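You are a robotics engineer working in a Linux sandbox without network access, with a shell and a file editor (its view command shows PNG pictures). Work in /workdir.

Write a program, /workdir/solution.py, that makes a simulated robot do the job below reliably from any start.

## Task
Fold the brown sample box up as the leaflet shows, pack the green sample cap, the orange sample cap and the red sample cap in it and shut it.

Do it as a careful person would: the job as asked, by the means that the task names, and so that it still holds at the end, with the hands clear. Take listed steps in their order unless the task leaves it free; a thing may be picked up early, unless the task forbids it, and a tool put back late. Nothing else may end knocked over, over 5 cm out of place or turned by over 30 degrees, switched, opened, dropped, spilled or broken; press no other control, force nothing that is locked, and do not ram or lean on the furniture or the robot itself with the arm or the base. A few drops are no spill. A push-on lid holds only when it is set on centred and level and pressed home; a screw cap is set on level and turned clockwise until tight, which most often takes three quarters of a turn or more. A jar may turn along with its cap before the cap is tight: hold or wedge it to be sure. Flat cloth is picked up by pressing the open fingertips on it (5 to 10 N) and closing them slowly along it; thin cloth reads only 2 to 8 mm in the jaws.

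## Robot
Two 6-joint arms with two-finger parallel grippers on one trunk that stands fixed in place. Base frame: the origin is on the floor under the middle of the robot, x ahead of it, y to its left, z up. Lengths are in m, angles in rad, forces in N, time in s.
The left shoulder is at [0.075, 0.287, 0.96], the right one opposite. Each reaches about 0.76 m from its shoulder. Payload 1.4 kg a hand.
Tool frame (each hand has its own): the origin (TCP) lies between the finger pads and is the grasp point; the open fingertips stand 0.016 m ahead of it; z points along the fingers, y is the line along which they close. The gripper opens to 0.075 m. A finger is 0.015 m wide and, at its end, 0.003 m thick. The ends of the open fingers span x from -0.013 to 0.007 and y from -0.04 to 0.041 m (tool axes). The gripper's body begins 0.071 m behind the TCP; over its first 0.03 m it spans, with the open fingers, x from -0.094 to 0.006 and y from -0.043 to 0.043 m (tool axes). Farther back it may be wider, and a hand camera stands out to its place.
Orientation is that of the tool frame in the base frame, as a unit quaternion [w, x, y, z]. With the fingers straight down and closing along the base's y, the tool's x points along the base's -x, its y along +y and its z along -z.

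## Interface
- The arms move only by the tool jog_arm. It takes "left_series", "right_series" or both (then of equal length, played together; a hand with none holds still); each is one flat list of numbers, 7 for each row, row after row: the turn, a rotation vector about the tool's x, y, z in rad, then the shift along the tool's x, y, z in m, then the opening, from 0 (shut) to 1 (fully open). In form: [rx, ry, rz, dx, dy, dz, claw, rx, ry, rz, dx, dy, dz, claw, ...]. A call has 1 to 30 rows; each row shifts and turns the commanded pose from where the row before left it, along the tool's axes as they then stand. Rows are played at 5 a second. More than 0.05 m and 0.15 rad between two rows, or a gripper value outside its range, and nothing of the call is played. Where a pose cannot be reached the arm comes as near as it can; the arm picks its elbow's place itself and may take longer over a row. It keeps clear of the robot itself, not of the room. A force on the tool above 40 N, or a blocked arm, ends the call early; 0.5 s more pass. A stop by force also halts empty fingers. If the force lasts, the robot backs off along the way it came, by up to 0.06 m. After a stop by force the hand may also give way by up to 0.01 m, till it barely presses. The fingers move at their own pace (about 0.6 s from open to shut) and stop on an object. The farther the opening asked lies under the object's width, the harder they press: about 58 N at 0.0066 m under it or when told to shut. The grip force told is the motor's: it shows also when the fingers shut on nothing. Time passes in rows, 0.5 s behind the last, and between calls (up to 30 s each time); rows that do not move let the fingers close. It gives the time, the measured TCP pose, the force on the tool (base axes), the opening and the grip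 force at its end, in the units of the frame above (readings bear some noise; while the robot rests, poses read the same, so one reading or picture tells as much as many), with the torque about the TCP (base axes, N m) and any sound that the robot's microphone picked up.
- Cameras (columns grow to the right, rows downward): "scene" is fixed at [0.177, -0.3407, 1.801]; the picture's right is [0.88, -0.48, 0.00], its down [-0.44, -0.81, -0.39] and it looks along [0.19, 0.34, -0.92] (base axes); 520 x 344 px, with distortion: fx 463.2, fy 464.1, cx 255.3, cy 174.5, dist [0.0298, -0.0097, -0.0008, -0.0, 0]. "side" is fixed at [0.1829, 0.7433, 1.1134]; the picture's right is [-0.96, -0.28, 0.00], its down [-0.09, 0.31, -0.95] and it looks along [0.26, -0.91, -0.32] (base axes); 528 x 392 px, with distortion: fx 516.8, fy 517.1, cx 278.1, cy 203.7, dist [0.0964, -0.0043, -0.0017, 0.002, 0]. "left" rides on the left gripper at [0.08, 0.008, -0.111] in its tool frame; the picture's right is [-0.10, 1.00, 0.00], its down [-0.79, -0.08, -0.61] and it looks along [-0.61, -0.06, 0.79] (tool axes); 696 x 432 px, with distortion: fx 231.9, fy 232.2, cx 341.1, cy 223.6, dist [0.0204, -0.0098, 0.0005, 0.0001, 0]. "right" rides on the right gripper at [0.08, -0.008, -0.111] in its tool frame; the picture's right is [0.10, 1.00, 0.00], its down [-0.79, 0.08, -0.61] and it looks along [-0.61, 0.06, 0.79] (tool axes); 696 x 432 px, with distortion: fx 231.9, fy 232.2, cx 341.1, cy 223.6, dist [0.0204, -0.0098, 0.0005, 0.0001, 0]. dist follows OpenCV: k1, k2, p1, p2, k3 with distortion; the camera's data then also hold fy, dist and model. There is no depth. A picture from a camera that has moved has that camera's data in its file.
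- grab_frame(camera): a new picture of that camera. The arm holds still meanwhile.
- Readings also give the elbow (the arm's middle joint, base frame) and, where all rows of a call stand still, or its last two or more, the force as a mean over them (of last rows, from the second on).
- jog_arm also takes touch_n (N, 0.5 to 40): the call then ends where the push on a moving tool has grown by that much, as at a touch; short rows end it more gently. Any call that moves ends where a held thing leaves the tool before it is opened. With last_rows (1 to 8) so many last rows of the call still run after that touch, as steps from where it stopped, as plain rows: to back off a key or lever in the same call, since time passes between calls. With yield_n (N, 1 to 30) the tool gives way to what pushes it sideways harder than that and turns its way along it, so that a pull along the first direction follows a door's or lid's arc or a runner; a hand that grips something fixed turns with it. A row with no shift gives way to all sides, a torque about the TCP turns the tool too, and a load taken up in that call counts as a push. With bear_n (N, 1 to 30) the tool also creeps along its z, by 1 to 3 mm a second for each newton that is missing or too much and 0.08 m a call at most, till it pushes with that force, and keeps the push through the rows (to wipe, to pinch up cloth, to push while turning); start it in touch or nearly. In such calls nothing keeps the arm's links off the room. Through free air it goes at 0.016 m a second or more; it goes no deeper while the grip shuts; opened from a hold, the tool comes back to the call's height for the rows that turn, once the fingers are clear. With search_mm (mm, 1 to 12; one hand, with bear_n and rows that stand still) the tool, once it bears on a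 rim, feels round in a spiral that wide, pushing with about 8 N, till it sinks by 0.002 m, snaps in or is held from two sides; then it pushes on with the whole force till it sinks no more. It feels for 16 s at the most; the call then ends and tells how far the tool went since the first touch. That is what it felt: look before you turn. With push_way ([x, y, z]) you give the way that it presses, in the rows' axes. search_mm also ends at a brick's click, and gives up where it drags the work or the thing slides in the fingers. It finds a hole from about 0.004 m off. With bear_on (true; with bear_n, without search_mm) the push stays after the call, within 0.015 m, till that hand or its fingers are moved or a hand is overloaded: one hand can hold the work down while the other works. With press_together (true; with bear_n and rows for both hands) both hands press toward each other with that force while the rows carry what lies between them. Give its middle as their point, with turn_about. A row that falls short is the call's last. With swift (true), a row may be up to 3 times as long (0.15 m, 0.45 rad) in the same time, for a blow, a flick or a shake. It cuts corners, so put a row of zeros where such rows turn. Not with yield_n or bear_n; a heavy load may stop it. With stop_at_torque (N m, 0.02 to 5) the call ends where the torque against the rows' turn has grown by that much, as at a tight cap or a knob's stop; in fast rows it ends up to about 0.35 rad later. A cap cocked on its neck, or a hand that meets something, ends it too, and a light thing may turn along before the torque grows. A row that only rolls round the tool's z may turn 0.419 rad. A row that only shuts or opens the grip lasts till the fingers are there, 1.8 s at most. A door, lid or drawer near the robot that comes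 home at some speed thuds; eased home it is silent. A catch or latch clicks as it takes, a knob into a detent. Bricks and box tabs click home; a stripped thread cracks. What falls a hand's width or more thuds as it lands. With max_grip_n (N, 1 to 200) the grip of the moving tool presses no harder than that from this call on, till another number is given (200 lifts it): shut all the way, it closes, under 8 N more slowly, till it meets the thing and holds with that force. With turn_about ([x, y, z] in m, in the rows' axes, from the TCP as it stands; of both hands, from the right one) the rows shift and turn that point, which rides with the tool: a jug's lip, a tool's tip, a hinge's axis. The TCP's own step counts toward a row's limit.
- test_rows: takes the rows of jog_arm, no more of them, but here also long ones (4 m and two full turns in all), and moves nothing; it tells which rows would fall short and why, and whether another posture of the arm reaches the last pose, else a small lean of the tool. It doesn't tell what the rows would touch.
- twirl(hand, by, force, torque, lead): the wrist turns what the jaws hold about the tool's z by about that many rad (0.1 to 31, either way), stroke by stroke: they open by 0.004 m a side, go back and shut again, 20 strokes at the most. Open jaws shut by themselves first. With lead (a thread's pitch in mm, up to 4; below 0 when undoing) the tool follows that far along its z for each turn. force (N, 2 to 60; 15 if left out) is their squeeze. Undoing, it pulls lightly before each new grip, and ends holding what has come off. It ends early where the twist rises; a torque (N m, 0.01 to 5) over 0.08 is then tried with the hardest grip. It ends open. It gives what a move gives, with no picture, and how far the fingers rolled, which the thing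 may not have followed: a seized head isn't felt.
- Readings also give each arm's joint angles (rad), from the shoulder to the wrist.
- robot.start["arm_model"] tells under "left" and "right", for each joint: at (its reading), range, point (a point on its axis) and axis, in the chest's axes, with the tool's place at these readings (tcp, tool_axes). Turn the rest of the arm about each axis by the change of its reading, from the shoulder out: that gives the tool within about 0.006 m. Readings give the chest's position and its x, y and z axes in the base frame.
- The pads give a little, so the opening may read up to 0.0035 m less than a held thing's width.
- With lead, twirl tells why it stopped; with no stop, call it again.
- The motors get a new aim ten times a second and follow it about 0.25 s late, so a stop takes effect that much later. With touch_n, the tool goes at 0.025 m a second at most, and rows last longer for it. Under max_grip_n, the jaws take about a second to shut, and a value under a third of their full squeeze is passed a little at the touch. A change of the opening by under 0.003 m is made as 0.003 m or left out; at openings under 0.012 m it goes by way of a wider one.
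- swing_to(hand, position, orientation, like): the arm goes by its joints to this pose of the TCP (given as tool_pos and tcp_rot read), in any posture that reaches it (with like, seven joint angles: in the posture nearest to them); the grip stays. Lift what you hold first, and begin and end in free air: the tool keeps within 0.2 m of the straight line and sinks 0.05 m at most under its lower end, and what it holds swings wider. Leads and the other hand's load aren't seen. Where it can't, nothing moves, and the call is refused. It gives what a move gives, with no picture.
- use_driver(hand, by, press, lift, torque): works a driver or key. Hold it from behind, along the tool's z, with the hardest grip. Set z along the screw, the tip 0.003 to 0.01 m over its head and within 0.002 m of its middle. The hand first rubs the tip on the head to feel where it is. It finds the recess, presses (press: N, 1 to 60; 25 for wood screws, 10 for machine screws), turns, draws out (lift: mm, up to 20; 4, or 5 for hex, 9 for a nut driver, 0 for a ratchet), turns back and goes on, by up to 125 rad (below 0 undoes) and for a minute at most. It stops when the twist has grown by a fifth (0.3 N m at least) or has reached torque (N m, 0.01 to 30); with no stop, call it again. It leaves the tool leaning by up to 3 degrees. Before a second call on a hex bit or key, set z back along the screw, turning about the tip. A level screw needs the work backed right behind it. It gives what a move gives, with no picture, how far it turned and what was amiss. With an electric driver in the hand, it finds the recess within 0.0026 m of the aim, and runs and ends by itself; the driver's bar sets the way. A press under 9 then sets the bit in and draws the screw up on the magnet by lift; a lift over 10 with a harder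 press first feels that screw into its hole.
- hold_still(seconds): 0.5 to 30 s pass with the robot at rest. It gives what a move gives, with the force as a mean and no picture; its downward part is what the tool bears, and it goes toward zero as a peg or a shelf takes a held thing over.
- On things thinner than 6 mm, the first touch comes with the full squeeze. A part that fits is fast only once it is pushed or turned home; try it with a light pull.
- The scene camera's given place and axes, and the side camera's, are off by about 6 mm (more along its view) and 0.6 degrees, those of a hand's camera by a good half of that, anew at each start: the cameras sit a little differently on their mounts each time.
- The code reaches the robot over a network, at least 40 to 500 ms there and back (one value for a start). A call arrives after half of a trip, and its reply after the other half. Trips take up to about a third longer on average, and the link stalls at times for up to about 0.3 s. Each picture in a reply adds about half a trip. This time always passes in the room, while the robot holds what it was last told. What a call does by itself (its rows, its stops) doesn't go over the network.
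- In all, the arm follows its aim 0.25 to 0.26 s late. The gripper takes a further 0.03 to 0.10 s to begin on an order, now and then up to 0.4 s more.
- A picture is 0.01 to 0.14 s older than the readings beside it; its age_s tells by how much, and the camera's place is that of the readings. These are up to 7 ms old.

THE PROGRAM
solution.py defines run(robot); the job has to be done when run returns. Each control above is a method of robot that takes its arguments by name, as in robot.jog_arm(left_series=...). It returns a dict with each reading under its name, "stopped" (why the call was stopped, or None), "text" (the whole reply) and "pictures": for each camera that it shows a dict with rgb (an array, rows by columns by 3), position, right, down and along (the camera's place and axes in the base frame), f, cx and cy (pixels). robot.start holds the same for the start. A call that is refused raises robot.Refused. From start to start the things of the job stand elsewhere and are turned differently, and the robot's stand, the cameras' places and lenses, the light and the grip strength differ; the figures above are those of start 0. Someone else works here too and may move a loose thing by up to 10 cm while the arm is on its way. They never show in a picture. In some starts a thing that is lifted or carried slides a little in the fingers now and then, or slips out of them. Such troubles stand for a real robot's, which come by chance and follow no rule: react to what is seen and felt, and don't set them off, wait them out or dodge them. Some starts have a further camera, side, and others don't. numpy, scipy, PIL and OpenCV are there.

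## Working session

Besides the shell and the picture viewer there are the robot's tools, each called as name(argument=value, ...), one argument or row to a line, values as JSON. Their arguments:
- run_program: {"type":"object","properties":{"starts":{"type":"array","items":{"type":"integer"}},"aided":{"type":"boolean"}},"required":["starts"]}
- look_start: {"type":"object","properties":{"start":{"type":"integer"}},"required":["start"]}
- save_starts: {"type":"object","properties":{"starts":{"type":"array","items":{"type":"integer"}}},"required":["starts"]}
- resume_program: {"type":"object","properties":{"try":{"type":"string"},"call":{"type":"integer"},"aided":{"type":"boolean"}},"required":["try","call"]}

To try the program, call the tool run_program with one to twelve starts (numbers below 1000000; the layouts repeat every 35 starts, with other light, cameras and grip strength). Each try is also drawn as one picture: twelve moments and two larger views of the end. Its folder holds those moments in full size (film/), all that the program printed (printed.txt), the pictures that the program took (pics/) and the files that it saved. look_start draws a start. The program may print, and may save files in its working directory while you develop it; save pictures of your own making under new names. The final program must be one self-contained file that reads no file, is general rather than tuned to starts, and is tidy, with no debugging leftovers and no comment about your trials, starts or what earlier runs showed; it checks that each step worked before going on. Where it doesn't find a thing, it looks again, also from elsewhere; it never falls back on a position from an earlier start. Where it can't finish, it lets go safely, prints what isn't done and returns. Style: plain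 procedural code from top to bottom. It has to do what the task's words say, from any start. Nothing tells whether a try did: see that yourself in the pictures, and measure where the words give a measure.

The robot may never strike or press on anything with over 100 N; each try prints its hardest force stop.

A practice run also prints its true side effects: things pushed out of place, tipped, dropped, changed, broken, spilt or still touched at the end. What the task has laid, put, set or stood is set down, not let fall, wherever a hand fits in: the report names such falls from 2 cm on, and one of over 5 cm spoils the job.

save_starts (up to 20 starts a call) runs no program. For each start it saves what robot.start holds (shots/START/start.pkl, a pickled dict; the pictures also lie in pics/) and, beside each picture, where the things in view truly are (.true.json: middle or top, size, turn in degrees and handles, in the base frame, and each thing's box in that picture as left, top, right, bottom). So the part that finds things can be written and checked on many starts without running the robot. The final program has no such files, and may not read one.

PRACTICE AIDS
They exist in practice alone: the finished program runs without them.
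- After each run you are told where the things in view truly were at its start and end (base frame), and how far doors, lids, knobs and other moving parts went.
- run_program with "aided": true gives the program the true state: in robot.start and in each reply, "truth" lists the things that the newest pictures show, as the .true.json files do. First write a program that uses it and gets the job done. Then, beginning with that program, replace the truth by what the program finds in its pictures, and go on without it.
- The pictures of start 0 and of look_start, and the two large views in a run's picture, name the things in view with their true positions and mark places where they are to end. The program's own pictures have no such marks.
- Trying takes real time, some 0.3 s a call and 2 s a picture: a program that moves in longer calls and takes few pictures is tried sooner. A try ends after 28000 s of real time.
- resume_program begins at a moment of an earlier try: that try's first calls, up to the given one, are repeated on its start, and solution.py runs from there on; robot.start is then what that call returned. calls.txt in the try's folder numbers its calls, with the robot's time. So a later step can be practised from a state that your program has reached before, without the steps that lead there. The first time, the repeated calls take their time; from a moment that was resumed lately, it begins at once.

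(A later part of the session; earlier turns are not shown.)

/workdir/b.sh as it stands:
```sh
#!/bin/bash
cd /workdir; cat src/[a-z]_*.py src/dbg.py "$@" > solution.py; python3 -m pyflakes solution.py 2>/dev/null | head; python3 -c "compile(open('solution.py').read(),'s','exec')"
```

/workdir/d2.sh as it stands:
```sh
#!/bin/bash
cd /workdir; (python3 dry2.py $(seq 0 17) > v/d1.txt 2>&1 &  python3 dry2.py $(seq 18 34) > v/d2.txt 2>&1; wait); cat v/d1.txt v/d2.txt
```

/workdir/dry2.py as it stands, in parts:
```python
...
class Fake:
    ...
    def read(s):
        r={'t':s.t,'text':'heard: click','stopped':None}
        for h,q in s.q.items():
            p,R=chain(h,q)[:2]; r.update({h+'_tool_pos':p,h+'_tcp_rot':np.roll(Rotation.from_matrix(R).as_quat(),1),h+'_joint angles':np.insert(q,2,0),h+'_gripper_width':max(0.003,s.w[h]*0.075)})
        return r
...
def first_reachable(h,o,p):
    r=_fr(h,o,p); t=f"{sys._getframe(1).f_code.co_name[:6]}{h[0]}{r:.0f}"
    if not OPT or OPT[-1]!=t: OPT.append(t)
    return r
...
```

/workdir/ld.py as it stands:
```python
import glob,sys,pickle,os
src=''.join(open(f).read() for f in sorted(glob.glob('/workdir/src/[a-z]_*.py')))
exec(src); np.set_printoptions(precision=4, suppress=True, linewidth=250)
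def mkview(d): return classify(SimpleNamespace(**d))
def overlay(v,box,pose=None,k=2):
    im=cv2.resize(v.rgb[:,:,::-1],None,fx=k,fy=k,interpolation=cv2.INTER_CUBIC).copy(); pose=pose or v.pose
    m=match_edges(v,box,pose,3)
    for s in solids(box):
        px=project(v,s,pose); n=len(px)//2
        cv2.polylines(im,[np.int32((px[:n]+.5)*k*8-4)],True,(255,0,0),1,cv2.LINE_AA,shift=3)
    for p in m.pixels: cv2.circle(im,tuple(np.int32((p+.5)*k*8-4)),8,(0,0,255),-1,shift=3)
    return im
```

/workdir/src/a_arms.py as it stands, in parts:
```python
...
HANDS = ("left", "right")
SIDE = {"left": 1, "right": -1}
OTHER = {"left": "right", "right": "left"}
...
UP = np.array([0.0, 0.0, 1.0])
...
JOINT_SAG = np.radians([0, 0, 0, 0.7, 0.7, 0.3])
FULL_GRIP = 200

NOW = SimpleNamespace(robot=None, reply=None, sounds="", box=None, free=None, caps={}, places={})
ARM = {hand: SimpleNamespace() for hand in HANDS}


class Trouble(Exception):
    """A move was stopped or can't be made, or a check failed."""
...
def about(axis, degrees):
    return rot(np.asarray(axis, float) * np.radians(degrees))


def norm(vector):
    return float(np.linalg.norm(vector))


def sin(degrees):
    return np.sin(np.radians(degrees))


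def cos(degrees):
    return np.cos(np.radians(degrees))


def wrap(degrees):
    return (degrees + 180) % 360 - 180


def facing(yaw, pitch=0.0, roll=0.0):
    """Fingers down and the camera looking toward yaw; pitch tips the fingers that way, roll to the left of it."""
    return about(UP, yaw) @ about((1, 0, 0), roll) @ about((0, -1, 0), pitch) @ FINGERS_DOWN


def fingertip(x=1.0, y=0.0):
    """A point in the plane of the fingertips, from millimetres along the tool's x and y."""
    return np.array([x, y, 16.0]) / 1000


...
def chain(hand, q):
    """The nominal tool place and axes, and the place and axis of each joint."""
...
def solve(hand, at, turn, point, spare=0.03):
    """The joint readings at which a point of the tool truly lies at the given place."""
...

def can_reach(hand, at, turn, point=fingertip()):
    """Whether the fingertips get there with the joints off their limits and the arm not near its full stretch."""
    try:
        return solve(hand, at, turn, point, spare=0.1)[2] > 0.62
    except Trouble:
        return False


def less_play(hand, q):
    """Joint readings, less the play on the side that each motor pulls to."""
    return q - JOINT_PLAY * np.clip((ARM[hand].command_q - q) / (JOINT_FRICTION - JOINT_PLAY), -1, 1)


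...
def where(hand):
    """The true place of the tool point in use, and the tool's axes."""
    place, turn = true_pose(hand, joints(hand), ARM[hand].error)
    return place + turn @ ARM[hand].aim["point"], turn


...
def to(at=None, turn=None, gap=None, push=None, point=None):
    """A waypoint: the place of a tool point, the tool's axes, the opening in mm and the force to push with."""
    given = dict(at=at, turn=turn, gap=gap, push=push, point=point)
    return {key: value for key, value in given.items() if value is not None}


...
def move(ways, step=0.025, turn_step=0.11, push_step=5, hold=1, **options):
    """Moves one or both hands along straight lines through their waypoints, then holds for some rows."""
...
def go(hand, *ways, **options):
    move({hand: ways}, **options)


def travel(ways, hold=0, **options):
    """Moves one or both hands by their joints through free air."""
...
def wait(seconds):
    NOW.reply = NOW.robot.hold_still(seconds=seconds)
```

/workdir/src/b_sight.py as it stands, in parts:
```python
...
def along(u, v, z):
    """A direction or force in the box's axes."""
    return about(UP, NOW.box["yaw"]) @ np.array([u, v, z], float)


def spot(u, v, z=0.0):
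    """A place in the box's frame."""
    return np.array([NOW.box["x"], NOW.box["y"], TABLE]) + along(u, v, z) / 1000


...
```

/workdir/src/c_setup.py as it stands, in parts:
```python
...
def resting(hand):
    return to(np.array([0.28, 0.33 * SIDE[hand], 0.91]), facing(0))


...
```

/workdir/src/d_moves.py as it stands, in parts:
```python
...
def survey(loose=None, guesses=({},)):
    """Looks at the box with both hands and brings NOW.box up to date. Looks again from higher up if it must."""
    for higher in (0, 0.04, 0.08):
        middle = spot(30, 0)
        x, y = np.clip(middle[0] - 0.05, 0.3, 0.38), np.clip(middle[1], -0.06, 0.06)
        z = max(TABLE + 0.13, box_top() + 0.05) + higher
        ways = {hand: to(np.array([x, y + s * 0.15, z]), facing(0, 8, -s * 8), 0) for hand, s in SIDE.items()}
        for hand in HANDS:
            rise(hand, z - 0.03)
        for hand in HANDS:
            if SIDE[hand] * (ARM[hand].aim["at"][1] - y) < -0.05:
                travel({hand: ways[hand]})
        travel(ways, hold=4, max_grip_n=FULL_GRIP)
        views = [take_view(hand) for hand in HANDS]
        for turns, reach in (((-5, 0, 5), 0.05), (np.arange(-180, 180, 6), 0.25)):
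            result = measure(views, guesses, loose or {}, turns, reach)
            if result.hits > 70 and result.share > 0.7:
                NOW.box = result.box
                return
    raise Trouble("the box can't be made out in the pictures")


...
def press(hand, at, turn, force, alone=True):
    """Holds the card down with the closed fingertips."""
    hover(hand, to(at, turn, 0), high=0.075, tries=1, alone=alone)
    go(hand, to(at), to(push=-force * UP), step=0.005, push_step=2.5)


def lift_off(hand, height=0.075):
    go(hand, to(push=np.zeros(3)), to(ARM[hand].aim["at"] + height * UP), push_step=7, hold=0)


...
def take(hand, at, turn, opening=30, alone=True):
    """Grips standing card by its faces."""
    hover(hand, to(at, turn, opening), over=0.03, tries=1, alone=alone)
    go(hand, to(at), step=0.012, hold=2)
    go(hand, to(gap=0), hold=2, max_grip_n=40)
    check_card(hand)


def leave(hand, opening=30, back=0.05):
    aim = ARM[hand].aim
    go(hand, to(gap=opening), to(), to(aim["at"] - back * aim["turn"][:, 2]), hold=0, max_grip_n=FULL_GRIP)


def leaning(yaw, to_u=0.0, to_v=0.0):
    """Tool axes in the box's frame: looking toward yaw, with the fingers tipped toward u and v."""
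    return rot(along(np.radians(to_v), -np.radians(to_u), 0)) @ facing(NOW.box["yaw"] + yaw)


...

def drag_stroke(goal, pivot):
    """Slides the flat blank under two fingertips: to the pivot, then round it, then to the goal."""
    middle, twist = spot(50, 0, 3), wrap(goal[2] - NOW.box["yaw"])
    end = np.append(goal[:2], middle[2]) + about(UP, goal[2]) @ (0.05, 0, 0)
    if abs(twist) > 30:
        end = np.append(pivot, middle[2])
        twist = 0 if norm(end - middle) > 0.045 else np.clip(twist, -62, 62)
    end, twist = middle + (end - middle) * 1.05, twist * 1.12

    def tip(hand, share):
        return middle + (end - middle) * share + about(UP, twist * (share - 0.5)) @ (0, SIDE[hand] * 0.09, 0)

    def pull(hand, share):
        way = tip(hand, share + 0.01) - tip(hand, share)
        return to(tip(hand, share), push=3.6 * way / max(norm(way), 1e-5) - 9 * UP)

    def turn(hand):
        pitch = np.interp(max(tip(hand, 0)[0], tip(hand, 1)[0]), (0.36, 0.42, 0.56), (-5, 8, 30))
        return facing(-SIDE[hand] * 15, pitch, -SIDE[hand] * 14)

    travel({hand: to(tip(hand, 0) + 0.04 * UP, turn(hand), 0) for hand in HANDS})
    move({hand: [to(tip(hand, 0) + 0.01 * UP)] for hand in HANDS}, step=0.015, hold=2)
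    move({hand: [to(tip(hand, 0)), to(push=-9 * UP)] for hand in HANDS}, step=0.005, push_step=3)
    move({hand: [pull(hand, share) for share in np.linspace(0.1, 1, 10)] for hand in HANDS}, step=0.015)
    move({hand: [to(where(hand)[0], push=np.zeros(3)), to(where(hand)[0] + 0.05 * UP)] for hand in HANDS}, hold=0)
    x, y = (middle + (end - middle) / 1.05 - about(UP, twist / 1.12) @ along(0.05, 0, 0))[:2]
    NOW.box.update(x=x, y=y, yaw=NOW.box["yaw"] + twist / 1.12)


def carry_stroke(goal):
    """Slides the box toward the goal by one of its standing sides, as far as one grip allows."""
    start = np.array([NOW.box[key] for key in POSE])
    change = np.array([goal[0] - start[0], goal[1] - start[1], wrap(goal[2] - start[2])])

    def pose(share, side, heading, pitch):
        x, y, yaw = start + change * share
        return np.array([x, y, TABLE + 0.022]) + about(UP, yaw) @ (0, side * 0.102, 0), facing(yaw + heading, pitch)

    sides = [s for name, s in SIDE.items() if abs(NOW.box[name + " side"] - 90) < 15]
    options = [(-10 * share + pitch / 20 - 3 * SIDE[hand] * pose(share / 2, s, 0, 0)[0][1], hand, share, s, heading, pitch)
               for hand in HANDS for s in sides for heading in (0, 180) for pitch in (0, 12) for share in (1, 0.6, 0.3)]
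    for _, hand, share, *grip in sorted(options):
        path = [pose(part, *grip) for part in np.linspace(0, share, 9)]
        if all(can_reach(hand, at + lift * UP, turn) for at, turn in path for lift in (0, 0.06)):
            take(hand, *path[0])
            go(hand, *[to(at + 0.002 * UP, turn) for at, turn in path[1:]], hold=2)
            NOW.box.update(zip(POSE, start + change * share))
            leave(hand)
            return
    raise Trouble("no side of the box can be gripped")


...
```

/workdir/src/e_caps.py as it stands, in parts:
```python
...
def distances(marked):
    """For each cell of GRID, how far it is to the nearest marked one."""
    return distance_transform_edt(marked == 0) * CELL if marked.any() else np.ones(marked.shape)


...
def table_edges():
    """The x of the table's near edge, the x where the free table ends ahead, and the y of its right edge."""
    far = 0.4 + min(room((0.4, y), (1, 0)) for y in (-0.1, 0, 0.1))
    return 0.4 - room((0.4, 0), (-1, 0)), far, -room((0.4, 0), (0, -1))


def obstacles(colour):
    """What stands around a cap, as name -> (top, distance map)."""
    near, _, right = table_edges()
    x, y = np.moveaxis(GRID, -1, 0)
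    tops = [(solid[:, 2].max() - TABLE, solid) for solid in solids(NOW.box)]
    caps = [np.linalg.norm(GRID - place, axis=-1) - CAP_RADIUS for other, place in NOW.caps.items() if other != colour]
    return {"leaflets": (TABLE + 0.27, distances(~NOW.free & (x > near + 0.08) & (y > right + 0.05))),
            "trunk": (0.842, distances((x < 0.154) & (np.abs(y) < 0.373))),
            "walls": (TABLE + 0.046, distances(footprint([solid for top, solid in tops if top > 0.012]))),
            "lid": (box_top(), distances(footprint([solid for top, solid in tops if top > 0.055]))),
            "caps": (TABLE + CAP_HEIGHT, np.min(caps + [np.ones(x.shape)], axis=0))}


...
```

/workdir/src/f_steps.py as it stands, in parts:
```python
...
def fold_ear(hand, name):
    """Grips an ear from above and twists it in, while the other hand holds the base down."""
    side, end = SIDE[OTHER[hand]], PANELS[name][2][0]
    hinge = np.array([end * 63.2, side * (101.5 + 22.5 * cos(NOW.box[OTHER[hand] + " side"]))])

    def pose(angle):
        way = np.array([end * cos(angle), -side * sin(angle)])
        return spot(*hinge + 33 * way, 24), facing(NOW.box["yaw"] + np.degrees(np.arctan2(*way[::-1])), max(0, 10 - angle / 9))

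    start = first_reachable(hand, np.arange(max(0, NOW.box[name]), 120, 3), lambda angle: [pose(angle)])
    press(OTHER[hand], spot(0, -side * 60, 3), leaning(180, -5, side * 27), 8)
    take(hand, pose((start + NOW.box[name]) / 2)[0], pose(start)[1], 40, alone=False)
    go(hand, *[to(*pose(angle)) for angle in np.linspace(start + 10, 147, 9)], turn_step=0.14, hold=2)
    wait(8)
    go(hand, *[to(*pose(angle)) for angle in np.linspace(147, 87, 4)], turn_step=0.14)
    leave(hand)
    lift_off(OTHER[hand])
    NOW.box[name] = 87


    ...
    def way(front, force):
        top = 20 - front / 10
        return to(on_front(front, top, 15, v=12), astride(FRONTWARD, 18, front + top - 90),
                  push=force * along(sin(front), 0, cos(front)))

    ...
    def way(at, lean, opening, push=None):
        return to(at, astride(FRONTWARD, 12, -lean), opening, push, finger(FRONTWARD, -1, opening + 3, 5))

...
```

```bash
cd /workdir && python3 - <<'EOF'
p='/workdir/src/d_moves.py'; s=open(p).read()
a=s.index("def drag_stroke"); b=s.index("def carry_stroke")
s=s[:a]+'''# Small panels, in the box's frame: a fingertip on one of them takes the blank along in any direction
DRAG_POINTS = [(u, s * v) for s in (1, -1) for u, v in ((-88, 121), (0, 122), (85, 121), (180, 111))] + [(246, 0), (-134, 0)]


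def drag_stroke(goal, pivot):
    """Slides the flat blank under two fingertips: to the pivot, then round it, then to the goal."""
    middle, twist = spot(50, 0, 3), wrap(goal[2] - NOW.box["yaw"])
    end = np.append(goal[:2], middle[2]) + about(UP, goal[2]) @ (0.05, 0, 0)
    if abs(twist) > 30:
        end = np.append(pivot, middle[2])
        twist = 0 if norm(end - middle) > 0.045 else np.clip(twist, -70, 70)

    def track(u, v, share):
        return np.array([middle + (end - middle) * part + about(UP, twist * part) @ (spot(u, v, 3) - middle)
                         for part in np.linspace(0, 1.1 * share, 9)])

    def turn(hand, at):
        return facing(-SIDE[hand] * 15, np.interp(at[0], (0.22, 0.36, 0.42, 0.56), (-18, -5, 8, 30)), -SIDE[hand] * 14)

    def pulls(hand, places):
        ways = [(b, (b - a) / max(norm(b - a), 1e-4)) for a, b in zip(places, places[1:])]
        return [to(at + 0.003 * way, turn(hand, at), push=4 * way - 9 * UP) for at, way in ways]

    options = []
    for share in (1, 0.7, 0.4):
        tracks = [track(u, v, share) for u, v in DRAG_POINTS]
        tracks = [places for places in tracks if places[:, 0].min() > max(0.24, table_edges()[0] + 0.025)]
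        options += [(np.abs(left[:, :2] - (0.38, 0.15)).mean() + np.abs(right[:, :2] - (0.38, -0.15)).mean() - share,
                     share, {"left": left, "right": right})
                    for left in tracks for right in tracks if (left - right)[:, 1].min() > 0.15]
    for _, share, tips in sorted(options, key=lambda option: option[0]):
        if all(can_reach(hand, at + lift * UP, turn(hand, at)) for hand in HANDS for at in tips[hand] for lift in (0, 0.05)):
            break
    else:
        raise Trouble("the blank lies out of reach")
    travel({hand: to(tips[hand][0] + 0.04 * UP, turn(hand, tips[hand][0]), 0) for hand in HANDS})
    move({hand: [to(tips[hand][0] + 0.01 * UP)] for hand in HANDS}, step=0.015, hold=2)
    move({hand: [to(tips[hand][0]), to(push=-9 * UP)] for hand in HANDS}, step=0.005, push_step=3)
    move({hand: pulls(hand, tips[hand]) for hand in HANDS}, step=0.015)
    move({hand: [to(where(hand)[0], push=np.zeros(3)), to(where(hand)[0] + 0.05 * UP)] for hand in HANDS}, hold=0)
    x, y = (middle + (end - middle) * share - about(UP, twist * share) @ along(0.05, 0, 0))[:2]
    NOW.box.update(x=x, y=y, yaw=NOW.box["yaw"] + twist * share)


'''+s[b:]
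s=s.replace("for turns, reach in (((-5, 0, 5), 0.05),","for turns, reach in (((-15, -10, -5, 0, 5, 10, 15), 0.05),")
open(p,'w').write(s)
p='/workdir/src/f_steps.py'; s=open(p).read()
s=s.replace('''    """Grips an ear from above and twists it in, while the other hand holds the base down."""''','''    """Grips an ear from above and twists it in, its tip lifted over the slots, while the other hand holds the base."""''')
s=s.replace('''        return spot(*hinge + 33 * way, 24), facing(NOW.box["yaw"] + np.degrees(np.arctan2(*way[::-1])), max(0, 10 - angle / 9))''','''        heading = NOW.box["yaw"] + np.degrees(np.arctan2(way[1], way[0]))
        return spot(*hinge + 33 * way, 23 + min(angle, 90) / 30), facing(heading, 2 + min(angle, 90) / 30)''')
s=s.replace("spot(0, -side * 60, 3), leaning(180, -5, side * 27), 8)","spot(0, -side * 54, 3), leaning(180, -5, side * 27), 9)")
open(p,'w').write(s)
EOF
./d2.sh | cut -c1-170
```

```text
0 0.20 0.66 -0.40 t1186 g[31 23]>[27 41] o[52-22]>[25-35] r[35-22]>[57-36] g[27 41]>[25-18]
1 0.15 0.64 -0.35 t1147 g[25 27]>[22 45] o[53-18]>[52-30] r[39-27]>[61-30] g[22 45]>[23-13]
2 0.20 0.60 -0.50 t1117 g[37 23]>[27 41] o[42-38]>[42-41] g[27 41]>[25-18]
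      leafL -8 come<hover<take<fold_ear l[47 16 82]
      leafL 1 hover<fork<fold<stand_up l[42  9 75]
      leafL 4 fork<fold<stand_up<fold_sides l[41  6 74]
      plate 5 take<fold_ear<fold_ears l[28 11 76]
      leafL 6 come<hover<fork<fold l[42  9 80] r[ 28 -33  91]
3 0.15 0.63 -0.40 t1162 g[32 28]>[22 40] o[22-24]>[52-36] r[37-28]>[58-30] g[22 40]>[23-18]
4 0.25 0.72 -0.35 t1188 g[42 37]>[30 45] o[62-12]>[60-30] r[48-17]>[30-30] g[30 45]>[30-14]
5 0.20 0.67 -0.35 t1179 g[40 30]>[48 32] o[36-15]>[25-30] r[38-26]>[57-30] g[48 32]>[25-14]
      plate 4 carry_cap<carry_cap<move_cap<fold_back l[ 25 -14  75]
6 0.20 0.69 -0.40 t1182 g[33 31]>[27 41] o[29-22]>[25-35] r[38-23]>[57-36] g[27 41]>[25-18]
7 0.30 0.73 -0.35 t1176 g[50 37]>[35 45] o[36-16]>[60-30] r[45-27]>[61-22] g[35 45]>[35-14]
8 0.15 0.62 -0.35 t1140 g[24 33]>[22 45] o[52-11]>[52-30] r[38-23]>[60-28] g[22 45]>[23-13]
      leafB 5 carry_cap<carry_cap<move_cap<pack r[ 60 -28  75]
      leafB 5 carry_cap<carry_cap<move_cap<clear_way r[ 60 -28  75]
9 0.20 0.62 -0.35 t1179 g[31 24]>[26 45] o[27-20]>[25-30] r[46-26]>[57-30] g[26 45]>[25-14]
10 0.25 0.72 -0.35 t1176 g[34 28]>[30 45] o[44-19]>[60-30] r[53-19]>[30-30] g[30 45]>[30-14]
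11 0.25 0.73 -0.50 t1153 g[38 21]>[32 41] o[35-27]>[30-39] r[46-37]>[46-41] g[32 41]>[30-18]
12 0.20 0.69 -0.30 t1139 o[36-9]>[62-26] r[46-11]>[27-26] g[42 44]>[25-14]
13 0.20 0.68 -0.40 t1170 g[34 28]>[27 41] o[40-29]>[57-36] r[28-32]>[25-35] g[27 41]>[25-18]
14 0.15 0.61 -0.45 t1169 g[44 12]>[22 40] o[27-29]>[22-40] r[46-35]>[46-40] g[22 40]>[23-18]
      leafL -13 hover<fork<fold<stand_up l[31 22 75]
      leafL -13 fork<fold<stand_up<fold_wings l[31 20 74]
      leafL 0 come<hover<take<fold_ear l[48 16 82]
      leafL 2 push_lid_upright<raise_lid<fold_back l[32 14 76]
      leafL 6 come<hover<fork<fold l[31 22 80] r[ 28 -33  91]
15 0.25 0.71 -0.40 t1143 g[42 34]>[32 41] o[55-19]>[60-36] r[32-22]>[30-36] g[32 41]>[30-18]
16 0.15 0.62 -0.40 t1178 g[32 26]>[22 40] o[25-23]>[52-36] r[42-25]>[60-34] g[22 40]>[23-18]
17 0.20 0.68 -0.40 t1183 g[40 20]>[27 41] o[52-23]>[25-35] r[33-29]>[57-36] g[27 41]>[25-18]
18 0.25 0.79 -0.45 t1171 g[45 34]>[32 41] o[55-15]>[47-40] r[35-32]>[30-39] g[32 41]>[30-18]
      leafL -1 carry_cap<carry_cap<move_cap<clear_way l[45 34 75]
19 0.20 0.59 -0.35 t1165 g[43 30]>[48 32] o[28-11]>[25-30] r[39-14]>[54-30] g[48 32]>[25-14]
      plate -1 take<fold_ear<fold_ears r[ 28 -11  76]
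20 0.30 0.78 -0.50 t1127 g[50 20]>[37 41] r[44-30]>[44-41] g[37 41]>[35-18]
21 0.15 0.62 -0.40 t1177 g[33 30]>[22 40] o[26-19]>[52-36] r[43-22]>[58-29] g[22 40]>[23-18]
22 0.25 0.74 -0.45 t1192 g[49 24]>[32 41] o[54-25]>[47-40] r[30-28]>[30-39] g[32 41]>[30-18]
23 0.25 0.74 -0.30 t1175 g[46 32]>[30 46] o[48-11]>[62-26] r[34-21]>[30-26] g[30 46]>[30-14]
      caps -1 fork<fold<stand_up<fold_wings r[ 37 -12  74]
24 0.30 0.78 -0.45 t1180 g[41 21]>[37 41] r[55-31]>[47-40] g[37 41]>[35-18]
25 0.25 0.75 -0.45 t1189 g[36 21]>[32 41] o[58-23]>[47-40] r[34-28]>[30-39] g[32 41]>[30-18]
26 0.25 0.74 -0.45 t1190 g[42 24]>[32 41] o[46-18]>[30-39] r[46-35]>[47-40] g[32 41]>[30-18]
27 0.20 0.70 -0.45 t1128 g[40 21]>[27 41] o[37-26]>[44-40] r[28-33]>[25-35] g[27 41]>[25-18]
28 0.25 0.72 -0.30 t1191 g[42 36]>[30 46] o[56-10]>[62-26] r[31-11]>[30-26] g[30 46]>[30-14]
      caps -1 fork<fold<stand_up<fold_wings r[ 37 -12  74]
29 0.25 0.74 -0.50 t1171 g[48 22]>[32 41] o[32-30]>[30-39] g[32 41]>[30-18]
30 0.15 0.70 -0.35 t1159 g[41 28]>[48 32] o[34-19]>[52-30] r[56-21]>[60-28] g[48 32]>[23-13]
      plate -5 carry_cap<carry_cap<move_cap<fold_back l[ 23 -13  75]
31 0.30 0.78 -0.45 t1200 g[41 22]>[37 41] o[41-25]>[47-40] r[51-26]>[55-39] g[37 41]>[35-18]
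32 0.30 0.77 -0.45 t1197 g[40 18]>[37 41] o[41-33]>[46-40] r[54-34]>[55-40] g[37 41]>[35-18]
33 0.20 0.73 -0.45 t1161 g[44 27]>[27 41] r[35-33]>[25-35] g[27 41]>[25-18]
34 0.30 0.77 -0.40 t1214 g[52 29]>[37 41] o[55-24]>[60-27] r[44-30]>[60-36] g[37 41]>[35-18]
```

```bash
cd /workdir && python3 - <<'EOF'
p='/workdir/src/f_steps.py'; s=open(p).read()
a=s.index("    def pose(angle):\n        way = np.array([end"); b=s.index("    leave(hand)\n    lift_off(OTHER[hand])")
s=s[:a]+'''    def pose(angle, pitch):
        way, lift = np.array([end * cos(angle), -side * sin(angle)]), min(angle, 90) / 30
        heading = NOW.box["yaw"] + np.degrees(np.arctan2(way[1], way[0]))
        return spot(*hinge + 33 * way, 23 + lift), facing(heading, pitch + lift)

    def arc(option):
        return [pose(angle, option[1]) for angle in np.linspace(option[0], 147, 10)]

    options = [(start, pitch) for start in np.arange(max(0, NOW.box[name]), 120, 3) for pitch in (0, 3, 6, 9)]
    start, pitch = first_reachable(hand, sorted(options, key=sum), arc)
    press(OTHER[hand], spot(0, -side * 54, 3), leaning(180, -5, side * 27), 9)
    take(hand, pose((start + NOW.box[name]) / 2, pitch)[0], pose(start, pitch)[1], 40, alone=False)
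    go(hand, *[to(*step) for step in arc((start, pitch))[1:]], turn_step=0.14, hold=2)
    wait(8)
    go(hand, *[to(*pose(angle, pitch)) for angle in np.linspace(147, 87, 4)], turn_step=0.14)
'''+s[b:]
open(p,'w').write(s)
p='/workdir/src/c_setup.py'; s=open(p).read()
s=s.replace("np.array([0.28, 0.33 * SIDE[hand], 0.91])","np.array([0.27, 0.3 * SIDE[hand], 0.91])")
open(p,'w').write(s)
p='/workdir/dry2.py'; s=open(p).read()
s=s.replace('{h[0]}{r:.0f}"','{h[0]}{np.round(r)}"')
open(p,'w').write(s)
EOF
python3 dry2.py -v 2 14 19 | cut -c1-170 | grep -v table
cat > exp/f2.py <<'EOF'
EOF
./b.sh exp/f2.py
```

```text
2 0.20 0.60 -0.50 t1112 g[37 23]>[27 41] o[42-38]>[42-41] g[27 41]>[25-18]
   pr0 fr14 pl6 fl20 er[0 0] er[12  0] el[0 0] el[6 0] pr0 pl0 fl8 pr0 fr8 pl0 fl8
      plate -0 take<fold_ear<fold_ears l[28 11 76]
      leafL 1 hover<fork<fold<stand_up l[42  9 75]
      leafL 4 fork<fold<stand_up<fold_sides l[41  6 74]
      leafL 6 come<hover<fork<fold l[42  9 80] r[ 27 -30  91]
      leafL 8 come<hover<take<fold_ear l[47 16 82]
      box 14 press<lift_lid<raise_lid<fold_back r[38 -4 74]
      box 14 come<hover<take<lift_lid l[23  9 81]
      box 14 hover<take<lift_lid<raise_lid l[23  9 78]
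      plate 14 push_lid_upright<raise_lid<fold_back l[32 14 76]
      caps 17 close_lid<shut l[34 -4 79]
      leafL 18 fork<fold<stand_up<fold_wings l[34  9 74]
      leafL 19 carry_cap<carry_cap<move_cap<clear_way l[37 23 75]
      plate 21 fork<fold<stand_up<fold_wings l[31 20 74]
      plate 21 hover<take<lift_lid<raise_lid l[23  9 78]
      plate 22 hover<fork<fold<stand_up l[31 22 75]
      arms 24 carry_cap<carry_cap<move_cap<fold_back l[ 25 -18  83]
      arms 24 fold_ear<fold_ears l[41 13 77]
      box 25 roll_front<fold_front r[39 -8 79]
      plate 25 come<hover<fork<fold l[31 22 80] r[ 27 -30  91]
      box 27 press<fold_ear<fold_ears r[41 -2 74]
      box 27 come<hover<take<fold_ear l[28 11 82]
      plate 29 come<hover<take<lift_lid l[23  9 81]
      caps 29 fork<fold<stand_up<fold_wings l[31 20 74]
      caps 29 fork<raise_front<fold_front r[ 40 -18  74]
14 0.15 0.61 -0.45 t1162 g[44 12]>[22 40] o[27-29]>[22-40] r[46-35]>[46-40] g[22 40]>[23-18]
   pr2 fr14 pl2 fl14 er[0 0] er[9 0] el[0 0] el[9 0] pr0 pl0 fl8 pr0 fr8 pl0 fl8
      leafL -13 hover<fork<fold<stand_up l[31 22 75]
      leafL -13 fork<fold<stand_up<fold_wings l[31 20 74]
      leafL 2 push_lid_upright<raise_lid<fold_back l[32 14 76]
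      leafL 6 come<hover<fork<fold l[31 22 80] r[ 27 -30  91]
      arms 7 come<carry_cap<carry_cap<move_cap l[ 23 -18  83] r[ 27 -30  91]
      plate 11 take<fold_ear<fold_ears l[29 11 76]
      arms 12 carry_cap<carry_cap<move_cap<fold_back l[ 23 -18  83]
      box 14 press<lift_lid<raise_lid<fold_back r[38 -4 74]
      box 14 come<hover<take<lift_lid l[23  9 81]
      box 14 hover<take<lift_lid<raise_lid l[23  9 78]
      plate 14 push_lid_upright<raise_lid<fold_back l[32 14 76]
      arms 14 carry_cap<carry_cap<move_cap<pack l[34 -3 80]
      caps 17 close_lid<shut l[34 -4 79]
      plate 17 carry_cap<carry_cap<move_cap<pack l[ 23 -18  75]
      plate 20 take<carry_stroke<bring<fold_wings r[24 -6 76]
      plate 21 hover<take<lift_lid<raise_lid l[23  9 78]
      plate 22 hover<fork<fold<stand_up l[31 22 75]
      arms 24 fold_ear<fold_ears l[42 13 77]
      box 25 roll_front<fold_front r[34 -8 79]
      plate 25 come<hover<fork<fold l[31 22 80] r[ 27 -30  91]
      leafL 25 come<hover<take<fold_ear l[48 16 82]
      leafL 25 fork<fold<stand_up<fold_sides l[42  9 74]
      box 27 press<fold_ear<fold_ears r[42 -2 74]
      box 27 come<hover<take<fold_ear l[29 11 82]
      plate 29 come<hover<take<lift_lid l[23  9 81]
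19 0.20 0.59 -0.35 t1155 g[43 30]>[48 32] o[28-11]>[25-30] r[39-14]>[54-30] g[48 32]>[25-14]
   pr0 fr14 pl0 fl14 er[0 0] er[6 0] el[0 0] el[6 0] pr0 pl0 fl8 pr0 fr8 pl0 fl8
      plate -5 take<fold_ear<fold_ears r[ 28 -11  76]
      box 9 carry_cap<carry_cap<move_cap<pack r[40  0 75]
      plate 14 carry_cap<carry_cap<move_cap<fold_back l[ 25 -14  75]
      box 14 press<lift_lid<raise_lid<fold_back r[38  1 74]
      box 14 come<hover<take<lift_lid l[23 14 81]
      box 14 hover<take<lift_lid<raise_lid l[23 14 78]
      caps 17 close_lid<shut l[34  0 78]
      caps 20 hover<fork<raise_front<fold_front r[ 40 -16  75]
      plate 21 hover<take<lift_lid<raise_lid l[23 14 78]
      plate 22 hover<fork<fold<stand_up l[31 27 75]
      plate 22 fork<fold<stand_up<fold_wings l[31 25 74]
      leafL 22 come<carry_cap<carry_cap<move_cap l[48 32 83] r[ 27 -30  91]
      leafL 22 carry_cap<carry_cap<move_cap<fold_back l[ 25 -14  80]
      arms 24 fold_ear<fold_ears r[ 41 -13  77]
      box 25 roll_front<fold_front r[39 -3 79]
      plate 25 come<hover<fork<fold l[31 27 80] r[ 27 -30  91]
      box 27 press<fold_ear<fold_ears l[41  2 74]
      box 27 come<hover<take<fold_ear r[ 28 -11  82]
      plate 29 come<hover<take<lift_lid l[23 14 81]
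```

```bash
cd /workdir && python3 - <<'EOF'
p='/workdir/src/a_arms.py'; s=open(p).read()
a=s.index("def can_reach"); b=s.index("def less_play")
s=s[:a]+'''def can_reach(hand, at, turn, point=fingertip()):
    """Whether a tool point gets there with the joints off their limits, the elbow bent and the hand off the trunk."""
    try:
        q = solve(hand, at, turn, point, spare=0.1)
    except Trouble:
        return False
    place, axes = chain(hand, q)[:2]
    outside = np.maximum(np.abs(place + GUARD_BALLS[:, :3] @ axes.T) - TRUNK, 0)
    return q[2] > 0.62 and (np.linalg.norm(outside, axis=1) - GUARD_BALLS[:, 3]).min() > 0.008


'''+s[b:]
s=s.replace("FULL_GRIP = 200\n","""FULL_GRIP = 200
# The robot keeps these balls (x, y, z in the tool frame, radius) out of the block that its trunk stands in
GUARD_BALLS = np.array([(-20, 0, -45, 44), (-80, 0, -86, 51), (80, 0, -111, 28), (-44, 0, -166, 45)]) / 1000
TRUNK = np.array([0.154, 0.373, 0.842])
""")
open(p,'w').write(s)
p='/workdir/src/e_caps.py'; s=open(p).read()
s=s.replace('"trunk": (0.842, distances((x < 0.154) & (np.abs(y) < 0.373))),','"trunk": (TRUNK[2], distances((x < TRUNK[0]) & (np.abs(y) < TRUNK[1]))),')
open(p,'w').write(s)
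EOF
./d2.sh | cut -c1-170 | grep -v "^[0-9]* 0.* t1[0-9]* g[^a-f]*$"; ./b.sh exp/f2.py
```

```text
      leafL 1 hover<fork<fold<stand_up l[42  9 75]
      plate 1 take<fold_ear<fold_ears l[28 11 76]
      leafL 4 fork<fold<stand_up<fold_sides l[41  6 74]
      leafL 6 come<hover<fork<fold l[42  9 80] r[ 27 -30  91]
      leafL 8 come<hover<take<fold_ear l[47 16 82]
      plate 4 carry_cap<carry_cap<move_cap<fold_back l[ 25 -14  75]
      leafB 5 carry_cap<carry_cap<move_cap<pack r[ 60 -28  75]
      leafB 5 carry_cap<carry_cap<move_cap<clear_way r[ 60 -28  75]
      arms 2 carry_cap<carry_cap<move_cap<fold_back l[ 30 -18  83]
12 0.20 0.69 -0.30 t1134 o[36-9]>[62-26] r[46-11]>[27-26] g[42 44]>[25-14]
      leafL -13 hover<fork<fold<stand_up l[31 22 75]
      leafL -13 fork<fold<stand_up<fold_wings l[31 20 74]
      leafL 2 push_lid_upright<raise_lid<fold_back l[32 14 76]
      leafL 6 come<hover<fork<fold l[31 22 80] r[ 27 -30  91]
      arms 7 come<carry_cap<carry_cap<move_cap l[ 23 -18  83] r[ 27 -30  91]
      arms 2 carry_cap<carry_cap<move_cap<fold_back l[ 30 -18  83]
      leafL -1 carry_cap<carry_cap<move_cap<clear_way l[45 34 75]
      arms 2 carry_cap<carry_cap<move_cap<fold_back l[ 30 -18  83]
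      plate 1 take<fold_ear<fold_ears r[ 28 -11  76]
      arms 2 carry_cap<carry_cap<move_cap<fold_back l[ 30 -18  83]
      caps -1 fork<fold<stand_up<fold_wings r[ 37 -12  74]
      arms 2 carry_cap<carry_cap<move_cap<fold_back l[ 30 -18  83]
      arms 2 carry_cap<carry_cap<move_cap<fold_back l[ 30 -18  83]
      caps -1 fork<fold<stand_up<fold_wings r[ 37 -12  74]
      arms 2 carry_cap<carry_cap<move_cap<fold_back l[ 30 -18  83]
      plate -5 carry_cap<carry_cap<move_cap<fold_back l[ 23 -13  75]
```

```bash
cd /workdir && sed -i 's/np.array(\[0.27, 0.3 \* SIDE\[hand\], 0.91\])/np.array([0.27, 0.32 * SIDE[hand] - 0.02, 0.91])/' src/c_setup.py && ./b.sh exp/f2.py
```

```text
(no output)
```

run_program(
  starts=[1,12,17],
  aided=true,
)

```text
start 1: the program ran to its end; ended at 1499 s after 807 calls; force stops 0; side effects: none; picture: runs/061_start1/film.png
truly, at the start (base frame, m): brown sample box middle [0.289, -0.057, 0.741], turned -52.0 degrees; sample cap middle [0.25, 0.273, 0.753], turned -121.0 degrees; brown sample box inside top [0.29, -0.056, 0.743], turned -52.0 degrees; sample cap middle [0.534, -0.185, 0.753], turned -130.0 degrees; sample cap middle [0.391, -0.27, 0.753], turned 176.0 degrees; brown sample box left back ear middle [0.282, 0.093, 0.741], turned to 0.0 degrees (shut 90.0, open 0.0); brown sample box left lid wing middle [0.355, 0.138, 0.741], turned to 0.0 degrees (shut 90.0, open 0.0); brown sample box back wall middle [0.358, -0.003, 0.741], turned to -0.0 degrees (shut 90.0, open 0.0); brown sample box left side middle [0.214, 0.039, 0.741], turned to 0.0 degrees (shut 90.0, open 0.0); brown sample box lid middle [0.422, 0.048, 0.741], turned to -0.0 degrees (shut 90.0, open 0.0); brown sample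 box lid flap middle [0.483, 0.096, 0.741], turned to 0.0 degrees (shut 90.0, open 0.0); brown sample box right front ear middle [0.294, -0.207, 0.741], turned to 0.0 degrees (shut 90.0, open 0.0); brown sample box right side middle [0.364, -0.153, 0.741], turned to 0.0 degrees (shut 90.0, open 0.0); brown sample box left front ear middle [0.144, -0.016, 0.741], turned to -0.0 degrees (shut 90.0, open 0.0); brown sample box right lid wing middle [0.493, -0.039, 0.741], turned to 0.0 degrees (shut 90.0, open 0.0); brown sample box front wall middle [0.22, -0.111, 0.741], turned to -0.0 degrees (shut 90.0, open 0.0)
truly, at the end (base frame, m): brown sample box middle [0.349, 0.038, 0.742], turned 11.0 degrees; sample cap middle [0.209, 0.461, 0.753], turned -122.0 degrees; brown sample box inside top [0.349, 0.04, 0.743], turned 11.0 degrees; sample cap middle [0.532, -0.286, 0.753], turned -130.0 degrees; sample cap middle [0.242, -0.261, 0.753], turned 177.0 degrees; brown sample box lid flap middle [0.305, 0.274, 0.755], turned to 57.1 degrees (shut 90.0, open 0.0); brown sample box left lid wing middle [0.222, 0.189, 0.757], turned to 90.8 degrees (shut 90.0, open 0.0); brown sample box lid middle [0.318, 0.205, 0.742], turned to -0.0 degrees (shut 90.0, open 0.0); brown sample box right lid wing middle [0.413, 0.225, 0.757], turned to 90.4 degrees (shut 90.0, open 0.0); brown sample box back wall middle [0.333, 0.124, 0.742], turned to 0.0 degrees (shut 90.0, open 0.0); brown sample box left back ear middle [0.26, 0.088, 0.762], turned to 83.9 degrees (shut 90.0, open 0.0); brown sample box right back ear middle [0.414, 0.117, 0.762], turned to 84.5 degrees (shut 90.0, open 0.0); brown sample box left front ear middle [0.286, -0.038, 0.762], turned to 89.5 degrees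 (shut 90.0, open 0.0); brown sample box wall top middle [0.361, -0.024, 0.783], turned to 89.2 degrees (shut 90.0, open 0.0); brown sample box left side middle [0.249, 0.02, 0.762], turned to 89.6 degrees (shut 90.0, open 0.0); brown sample box front wall middle [0.361, -0.027, 0.762], turned to 89.3 degrees (shut 90.0, open 0.0)
truly, parts that move: brown sample box left back ear turns from 90 (shut) to 0 (open) degrees: 0 at the start, -31.8 to 144 on the way, 83.9 at the end; brown sample box left lid wing turns from 90 (shut) to 0 (open) degrees: 0 at the start, 0 to 152.7 on the way, 90.8 at the end; brown sample box back wall turns from 90 (shut) to 0 (open) degrees: -0 at the start, -0.4 to 0.5 on the way, 0 at the end; brown sample box left side turns from 90 (shut) to 0 (open) degrees: 0 at the start, 0 to 149 on the way, 89.6 at the end; brown sample box lid turns from 90 (shut) to 0 (open) degrees: -0 at the start, -0.4 to 0.5 on the way, -0 at the end; brown sample box lid flap turns from 90 (shut) to 0 (open) degrees: 0 at the start, 0 to 98.4 on the way, 57.1 at the end; brown sample box right front ear turns from 90 (shut) to 0 (open) degrees: 0 at the start, -30.3 to 146.4 on the way, 89.5 at the end; brown sample box right side turns from 90 (shut) to 0 (open) degrees: 0 at the start, -0.1 to 148.8 on the way, 89.4 at the end
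raise the front wall: couldn't lift the top
bring the box into place: a move was cut short (None)
bring the box into place: a move was cut short (None)
green cap: a move was cut short (None)
green cap: a move was cut short (None)
green cap: a move was cut short (None)
green cap: a move was cut short (None)
green cap: a move was cut short (None)
green cap: a move was cut short (None)
Stopped: couldn't move the green cap. Not done: the back wall, packing the caps, shutting the lid.

start 12: the program ran to its end; ended at 1954 s after 867 calls; force stops 0; side effects: none; picture: runs/061_start12/film.png
truly, at the start (base frame, m): brown sample box middle [0.417, 0.109, 0.741], turned -107.0 degrees; sample cap middle [0.418, 0.438, 0.753], turned -21.0 degrees; brown sample box inside top [0.419, 0.109, 0.743], turned -107.0 degrees; sample cap middle [0.362, -0.093, 0.753], turned 27.0 degrees; sample cap middle [0.46, -0.112, 0.753], turned -33.0 degrees; brown sample box right side middle [0.381, -0.007, 0.741], turned to 0.0 degrees (shut 90.0, open 0.0); brown sample box right front ear middle [0.296, 0.019, 0.741], turned to 0.0 degrees (shut 90.0, open 0.0); brown sample box right back ear middle [0.464, -0.033, 0.741], turned to 0.0 degrees (shut 90.0, open 0.0); brown sample box left front ear middle [0.369, 0.252, 0.741], turned to 0.0 degrees (shut 90.0, open 0.0); brown sample box inner wall middle [0.289, 0.149, 0.741], turned to 0.0 degrees (shut 90.0, open 0.0); brown sample box wall top middle [0.311, 0.143, 0.741], turned to -0.0 degrees (shut 90.0, open 0.0); brown sample box front wall middle [0.334, 0.135, 0.741], turned to -0.0 degrees (shut 90.0, open 0.0); brown sample box left side middle [0.453, 0.226, 0.741], turned to 0.0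 degrees (shut 90.0, open 0.0); brown sample box right lid wing middle [0.548, -0.049, 0.741], turned to 0.0 degrees (shut 90.0, open 0.0); brown sample box back wall middle [0.5, 0.084, 0.741], turned to -0.0 degrees (shut 90.0, open 0.0); brown sample box left back ear middle [0.536, 0.2, 0.741], turned to 0.0 degrees (shut 90.0, open 0.0)
truly, at the end (base frame, m): brown sample box middle [0.369, -0.156, 0.741], turned -2.0 degrees; sample cap middle [0.361, -0.127, 0.756], turned 52.0 degrees; brown sample box inside top [0.369, -0.154, 0.743], turned -2.0 degrees; sample cap middle [0.418, -0.179, 0.756], turned 23.0 degrees; sample cap middle [0.3, -0.171, 0.756], turned 21.0 degrees; brown sample box lid flap middle [0.371, -0.11, 0.902], turned to 39.2 degrees (shut 90.0, open 0.0); brown sample box left lid wing middle [0.273, -0.092, 0.832], turned to 87.3 degrees (shut 90.0, open 0.0); brown sample box wall top middle [0.366, -0.22, 0.783], turned to 90.1 degrees (shut 90.0, open 0.0); brown sample box lid middle [0.372, -0.081, 0.834], turned to 52.8 degrees (shut 90.0, open 0.0); brown sample box left front ear middle [0.29, -0.216, 0.762], turned to 89.5 degrees (shut 90.0, open 0.0); brown sample box inner wall middle [0.366, -0.216, 0.762], turned to 88.9 degrees (shut 90.0, open 0.0); brown sample box front wall middle [0.366, -0.223, 0.762], turned to 89.3 degrees (shut 90.0, open 0.0); brown sample box left side middle [0.267, -0.152, 0.762], turned to 89.6 degrees (shut 90.0, open 0.0); brown sample box right lid wing middle [0.469, -0.1, 0.832], turned to 87.2 degrees (shut 90.0, open 0.0); brown sample box left back ear middle [0.293, -0.088, 0.762], turned to 86.5 degrees (shut 90.0, open 0.0); brown sample box right front ear middle [0.442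, -0.222, 0.762], turned to 89.5 degrees (shut 90.0, open 0.0)
truly, parts that move: brown sample box right side turns from 90 (shut) to 0 (open) degrees: 0 at the start, 0 to 148.7 on the way, 89.4 at the end; brown sample box right front ear turns from 90 (shut) to 0 (open) degrees: 0 at the start, -30.2 to 145.5 on the way, 89.5 at the end; brown sample box right back ear turns from 90 (shut) to 0 (open) degrees: 0 at the start, -30.9 to 145.7 on the way, 87.1 at the end; brown sample box left front ear turns from 90 (shut) to 0 (open) degrees: 0 at the start, -29.8 to 145.3 on the way, 89.5 at the end; brown sample box inner wall turns from 90 (shut) to 0 (open) degrees: 0 at the start, -2.8 to 107.2 on the way, 88.9 at the end; brown sample box wall top turns from 90 (shut) to 0 (open) degrees: -0 at the start, -0.1 to 98.6 on the way, 90.1 at the end; brown sample box front wall turns from 90 (shut) to 0 (open) degrees: -0 at the start, -0.1 to 90.7 on the way, 89.3 at the end; brown sample box left side turns from 90 (shut) to 0 (open) degrees: 0 at the start, -0.1 to 148.6 on the way, 89.6 at the end
Stopped: couldn't shut the lid. Not done: shutting the lid.

start 17: the program ran to its end; ended at 1923 s after 930 calls; force stops 1, the hardest at 40 N; side effects: none; picture: runs/061_start17/film.png
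truly, at the start (base frame, m): brown sample box middle [0.359, -0.011, 0.741], turned -99.0 degrees; sample cap middle [0.399, 0.197, 0.753], turned 18.0 degrees; brown sample box inside top [0.361, -0.011, 0.743], turned -99.0 degrees; sample cap middle [0.328, -0.286, 0.753], turned 49.0 degrees; sample cap middle [0.52, -0.23, 0.753], turned -116.0 degrees; brown sample box left front ear middle [0.291, 0.124, 0.741], turned to 0.0 degrees (shut 90.0, open 0.0); brown sample box wall top middle [0.25, 0.007, 0.741], turned to -0.0 degrees (shut 90.0, open 0.0); brown sample box inner wall middle [0.227, 0.01, 0.741], turned to 0.0 degrees (shut 90.0, open 0.0); brown sample box front wall middle [0.273, 0.003, 0.741], turned to -0.0 degrees (shut 90.0, open 0.0); brown sample box left side middle [0.379, 0.11, 0.741], turned to 0.0 degrees (shut 90.0, open 0.0); brown sample box left back ear middle [0.464, 0.096, 0.741], turned to 0.0 degrees (shut 90.0, open 0.0); brown sample box right front ear middle [0.252, -0.117, 0.741], turned to 0.0 degrees (shut 90.0, open 0.0); brown sample box back wall middle [0.446, -0.025, 0.741], turned to -0.0 degrees (shut 90.0, open 0.0); brown sample box right side middle [0.34, -0.131, 0.741], turned to 0.0 degrees (shut 90.0, open 0.0); brown sample box right back ear middle [0.426, -0.145, 0.741], turned to 0.0 degrees (shut 90.0, open 0.0); brown sample box left lid wing middle [0.547, 0.073, 0.741], turned to 0.0 degrees (shut 90.0, open 0.0)
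truly, at the end (base frame, m): brown sample box middle [0.362, -0.147, 0.741], turned 5.0 degrees; sample cap middle [0.356, -0.119, 0.756], turned 98.0 degrees; brown sample box inside top [0.362, -0.146, 0.743], turned 5.0 degrees; sample cap middle [0.299, -0.168, 0.756], turned 128.0 degrees; sample cap middle [0.419, -0.155, 0.756], turned -21.0 degrees; brown sample box lid flap middle [0.357, -0.101, 0.902], turned to 39.4 degrees (shut 90.0, open 0.0); brown sample box left lid wing middle [0.259, -0.097, 0.832], turned to 87.2 degrees (shut 90.0, open 0.0); brown sample box lid middle [0.355, -0.072, 0.833], turned to 52.9 degrees (shut 90.0, open 0.0); brown sample box wall top middle [0.368, -0.211, 0.782], turned to 92.7 degrees (shut 90.0, open 0.0); brown sample box left front ear middle [0.292, -0.218, 0.762], turned to 89.5 degrees (shut 90.0, open 0.0); brown sample box front wall middle [0.368, -0.214, 0.762], turned to 89.3 degrees (shut 90.0, open 0.0); brown sample box inner wall middle [0.367, -0.207, 0.762], turned to 86.3 degrees (shut 90.0, open 0.0); brown sample box left side middle [0.261, -0.157, 0.762], turned to 89.5 degrees (shut 90.0, open 0.0); brown sample box right lid wing middle [0.453, -0.078, 0.832], turned to 87.2 degrees (shut 90.0, open 0.0); brown sample box left back ear middle [0.278, -0.09, 0.762], turned to 86.4 degrees (shut 90.0, open 0.0); brown sample box right front ear middle [0.443, -0.203, 0.762], turned to 89.5 degrees (shut 90.0, open 0.0)
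truly, parts that move: brown sample box left front ear turns from 90 (shut) to 0 (open) degrees: 0 at the start, -32.6 to 146.8 on the way, 89.5 at the end; brown sample box wall top turns from 90 (shut) to 0 (open) degrees: -0 at the start, -0.1 to 98.6 on the way, 92.7 at the end; brown sample box inner wall turns from 90 (shut) to 0 (open) degrees: 0 at the start, -2.5 to 110 on the way, 86.3 at the end; brown sample box front wall turns from 90 (shut) to 0 (open) degrees: -0 at the start, -0.2 to 90.7 on the way, 89.3 at the end; brown sample box left side turns from 90 (shut) to 0 (open) degrees: 0 at the start, 0 to 149.3 on the way, 89.5 at the end; brown sample box left back ear turns from 90 (shut) to 0 (open) degrees: 0 at the start, -33.2 to 144.8 on the way, 86.4 at the end; brown sample box right front ear turns from 90 (shut) to 0 (open) degrees: 0 at the start, -28.8 to 145.3 on the way, 89.5 at the end; brown sample box back wall turns from 90 (shut) to 0 (open) degrees: -0 at the start, -0.5 to 90.7 on the way, 52.3 at the end
lift the left wing: a move was cut short (stopped in row 3 (right hand): the force on the tool passed its limit at 40 N (the readings are from after the stop); the commanded pose is now the measured one)
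Stopped: couldn't shut the lid. Not done: shutting the lid.
```

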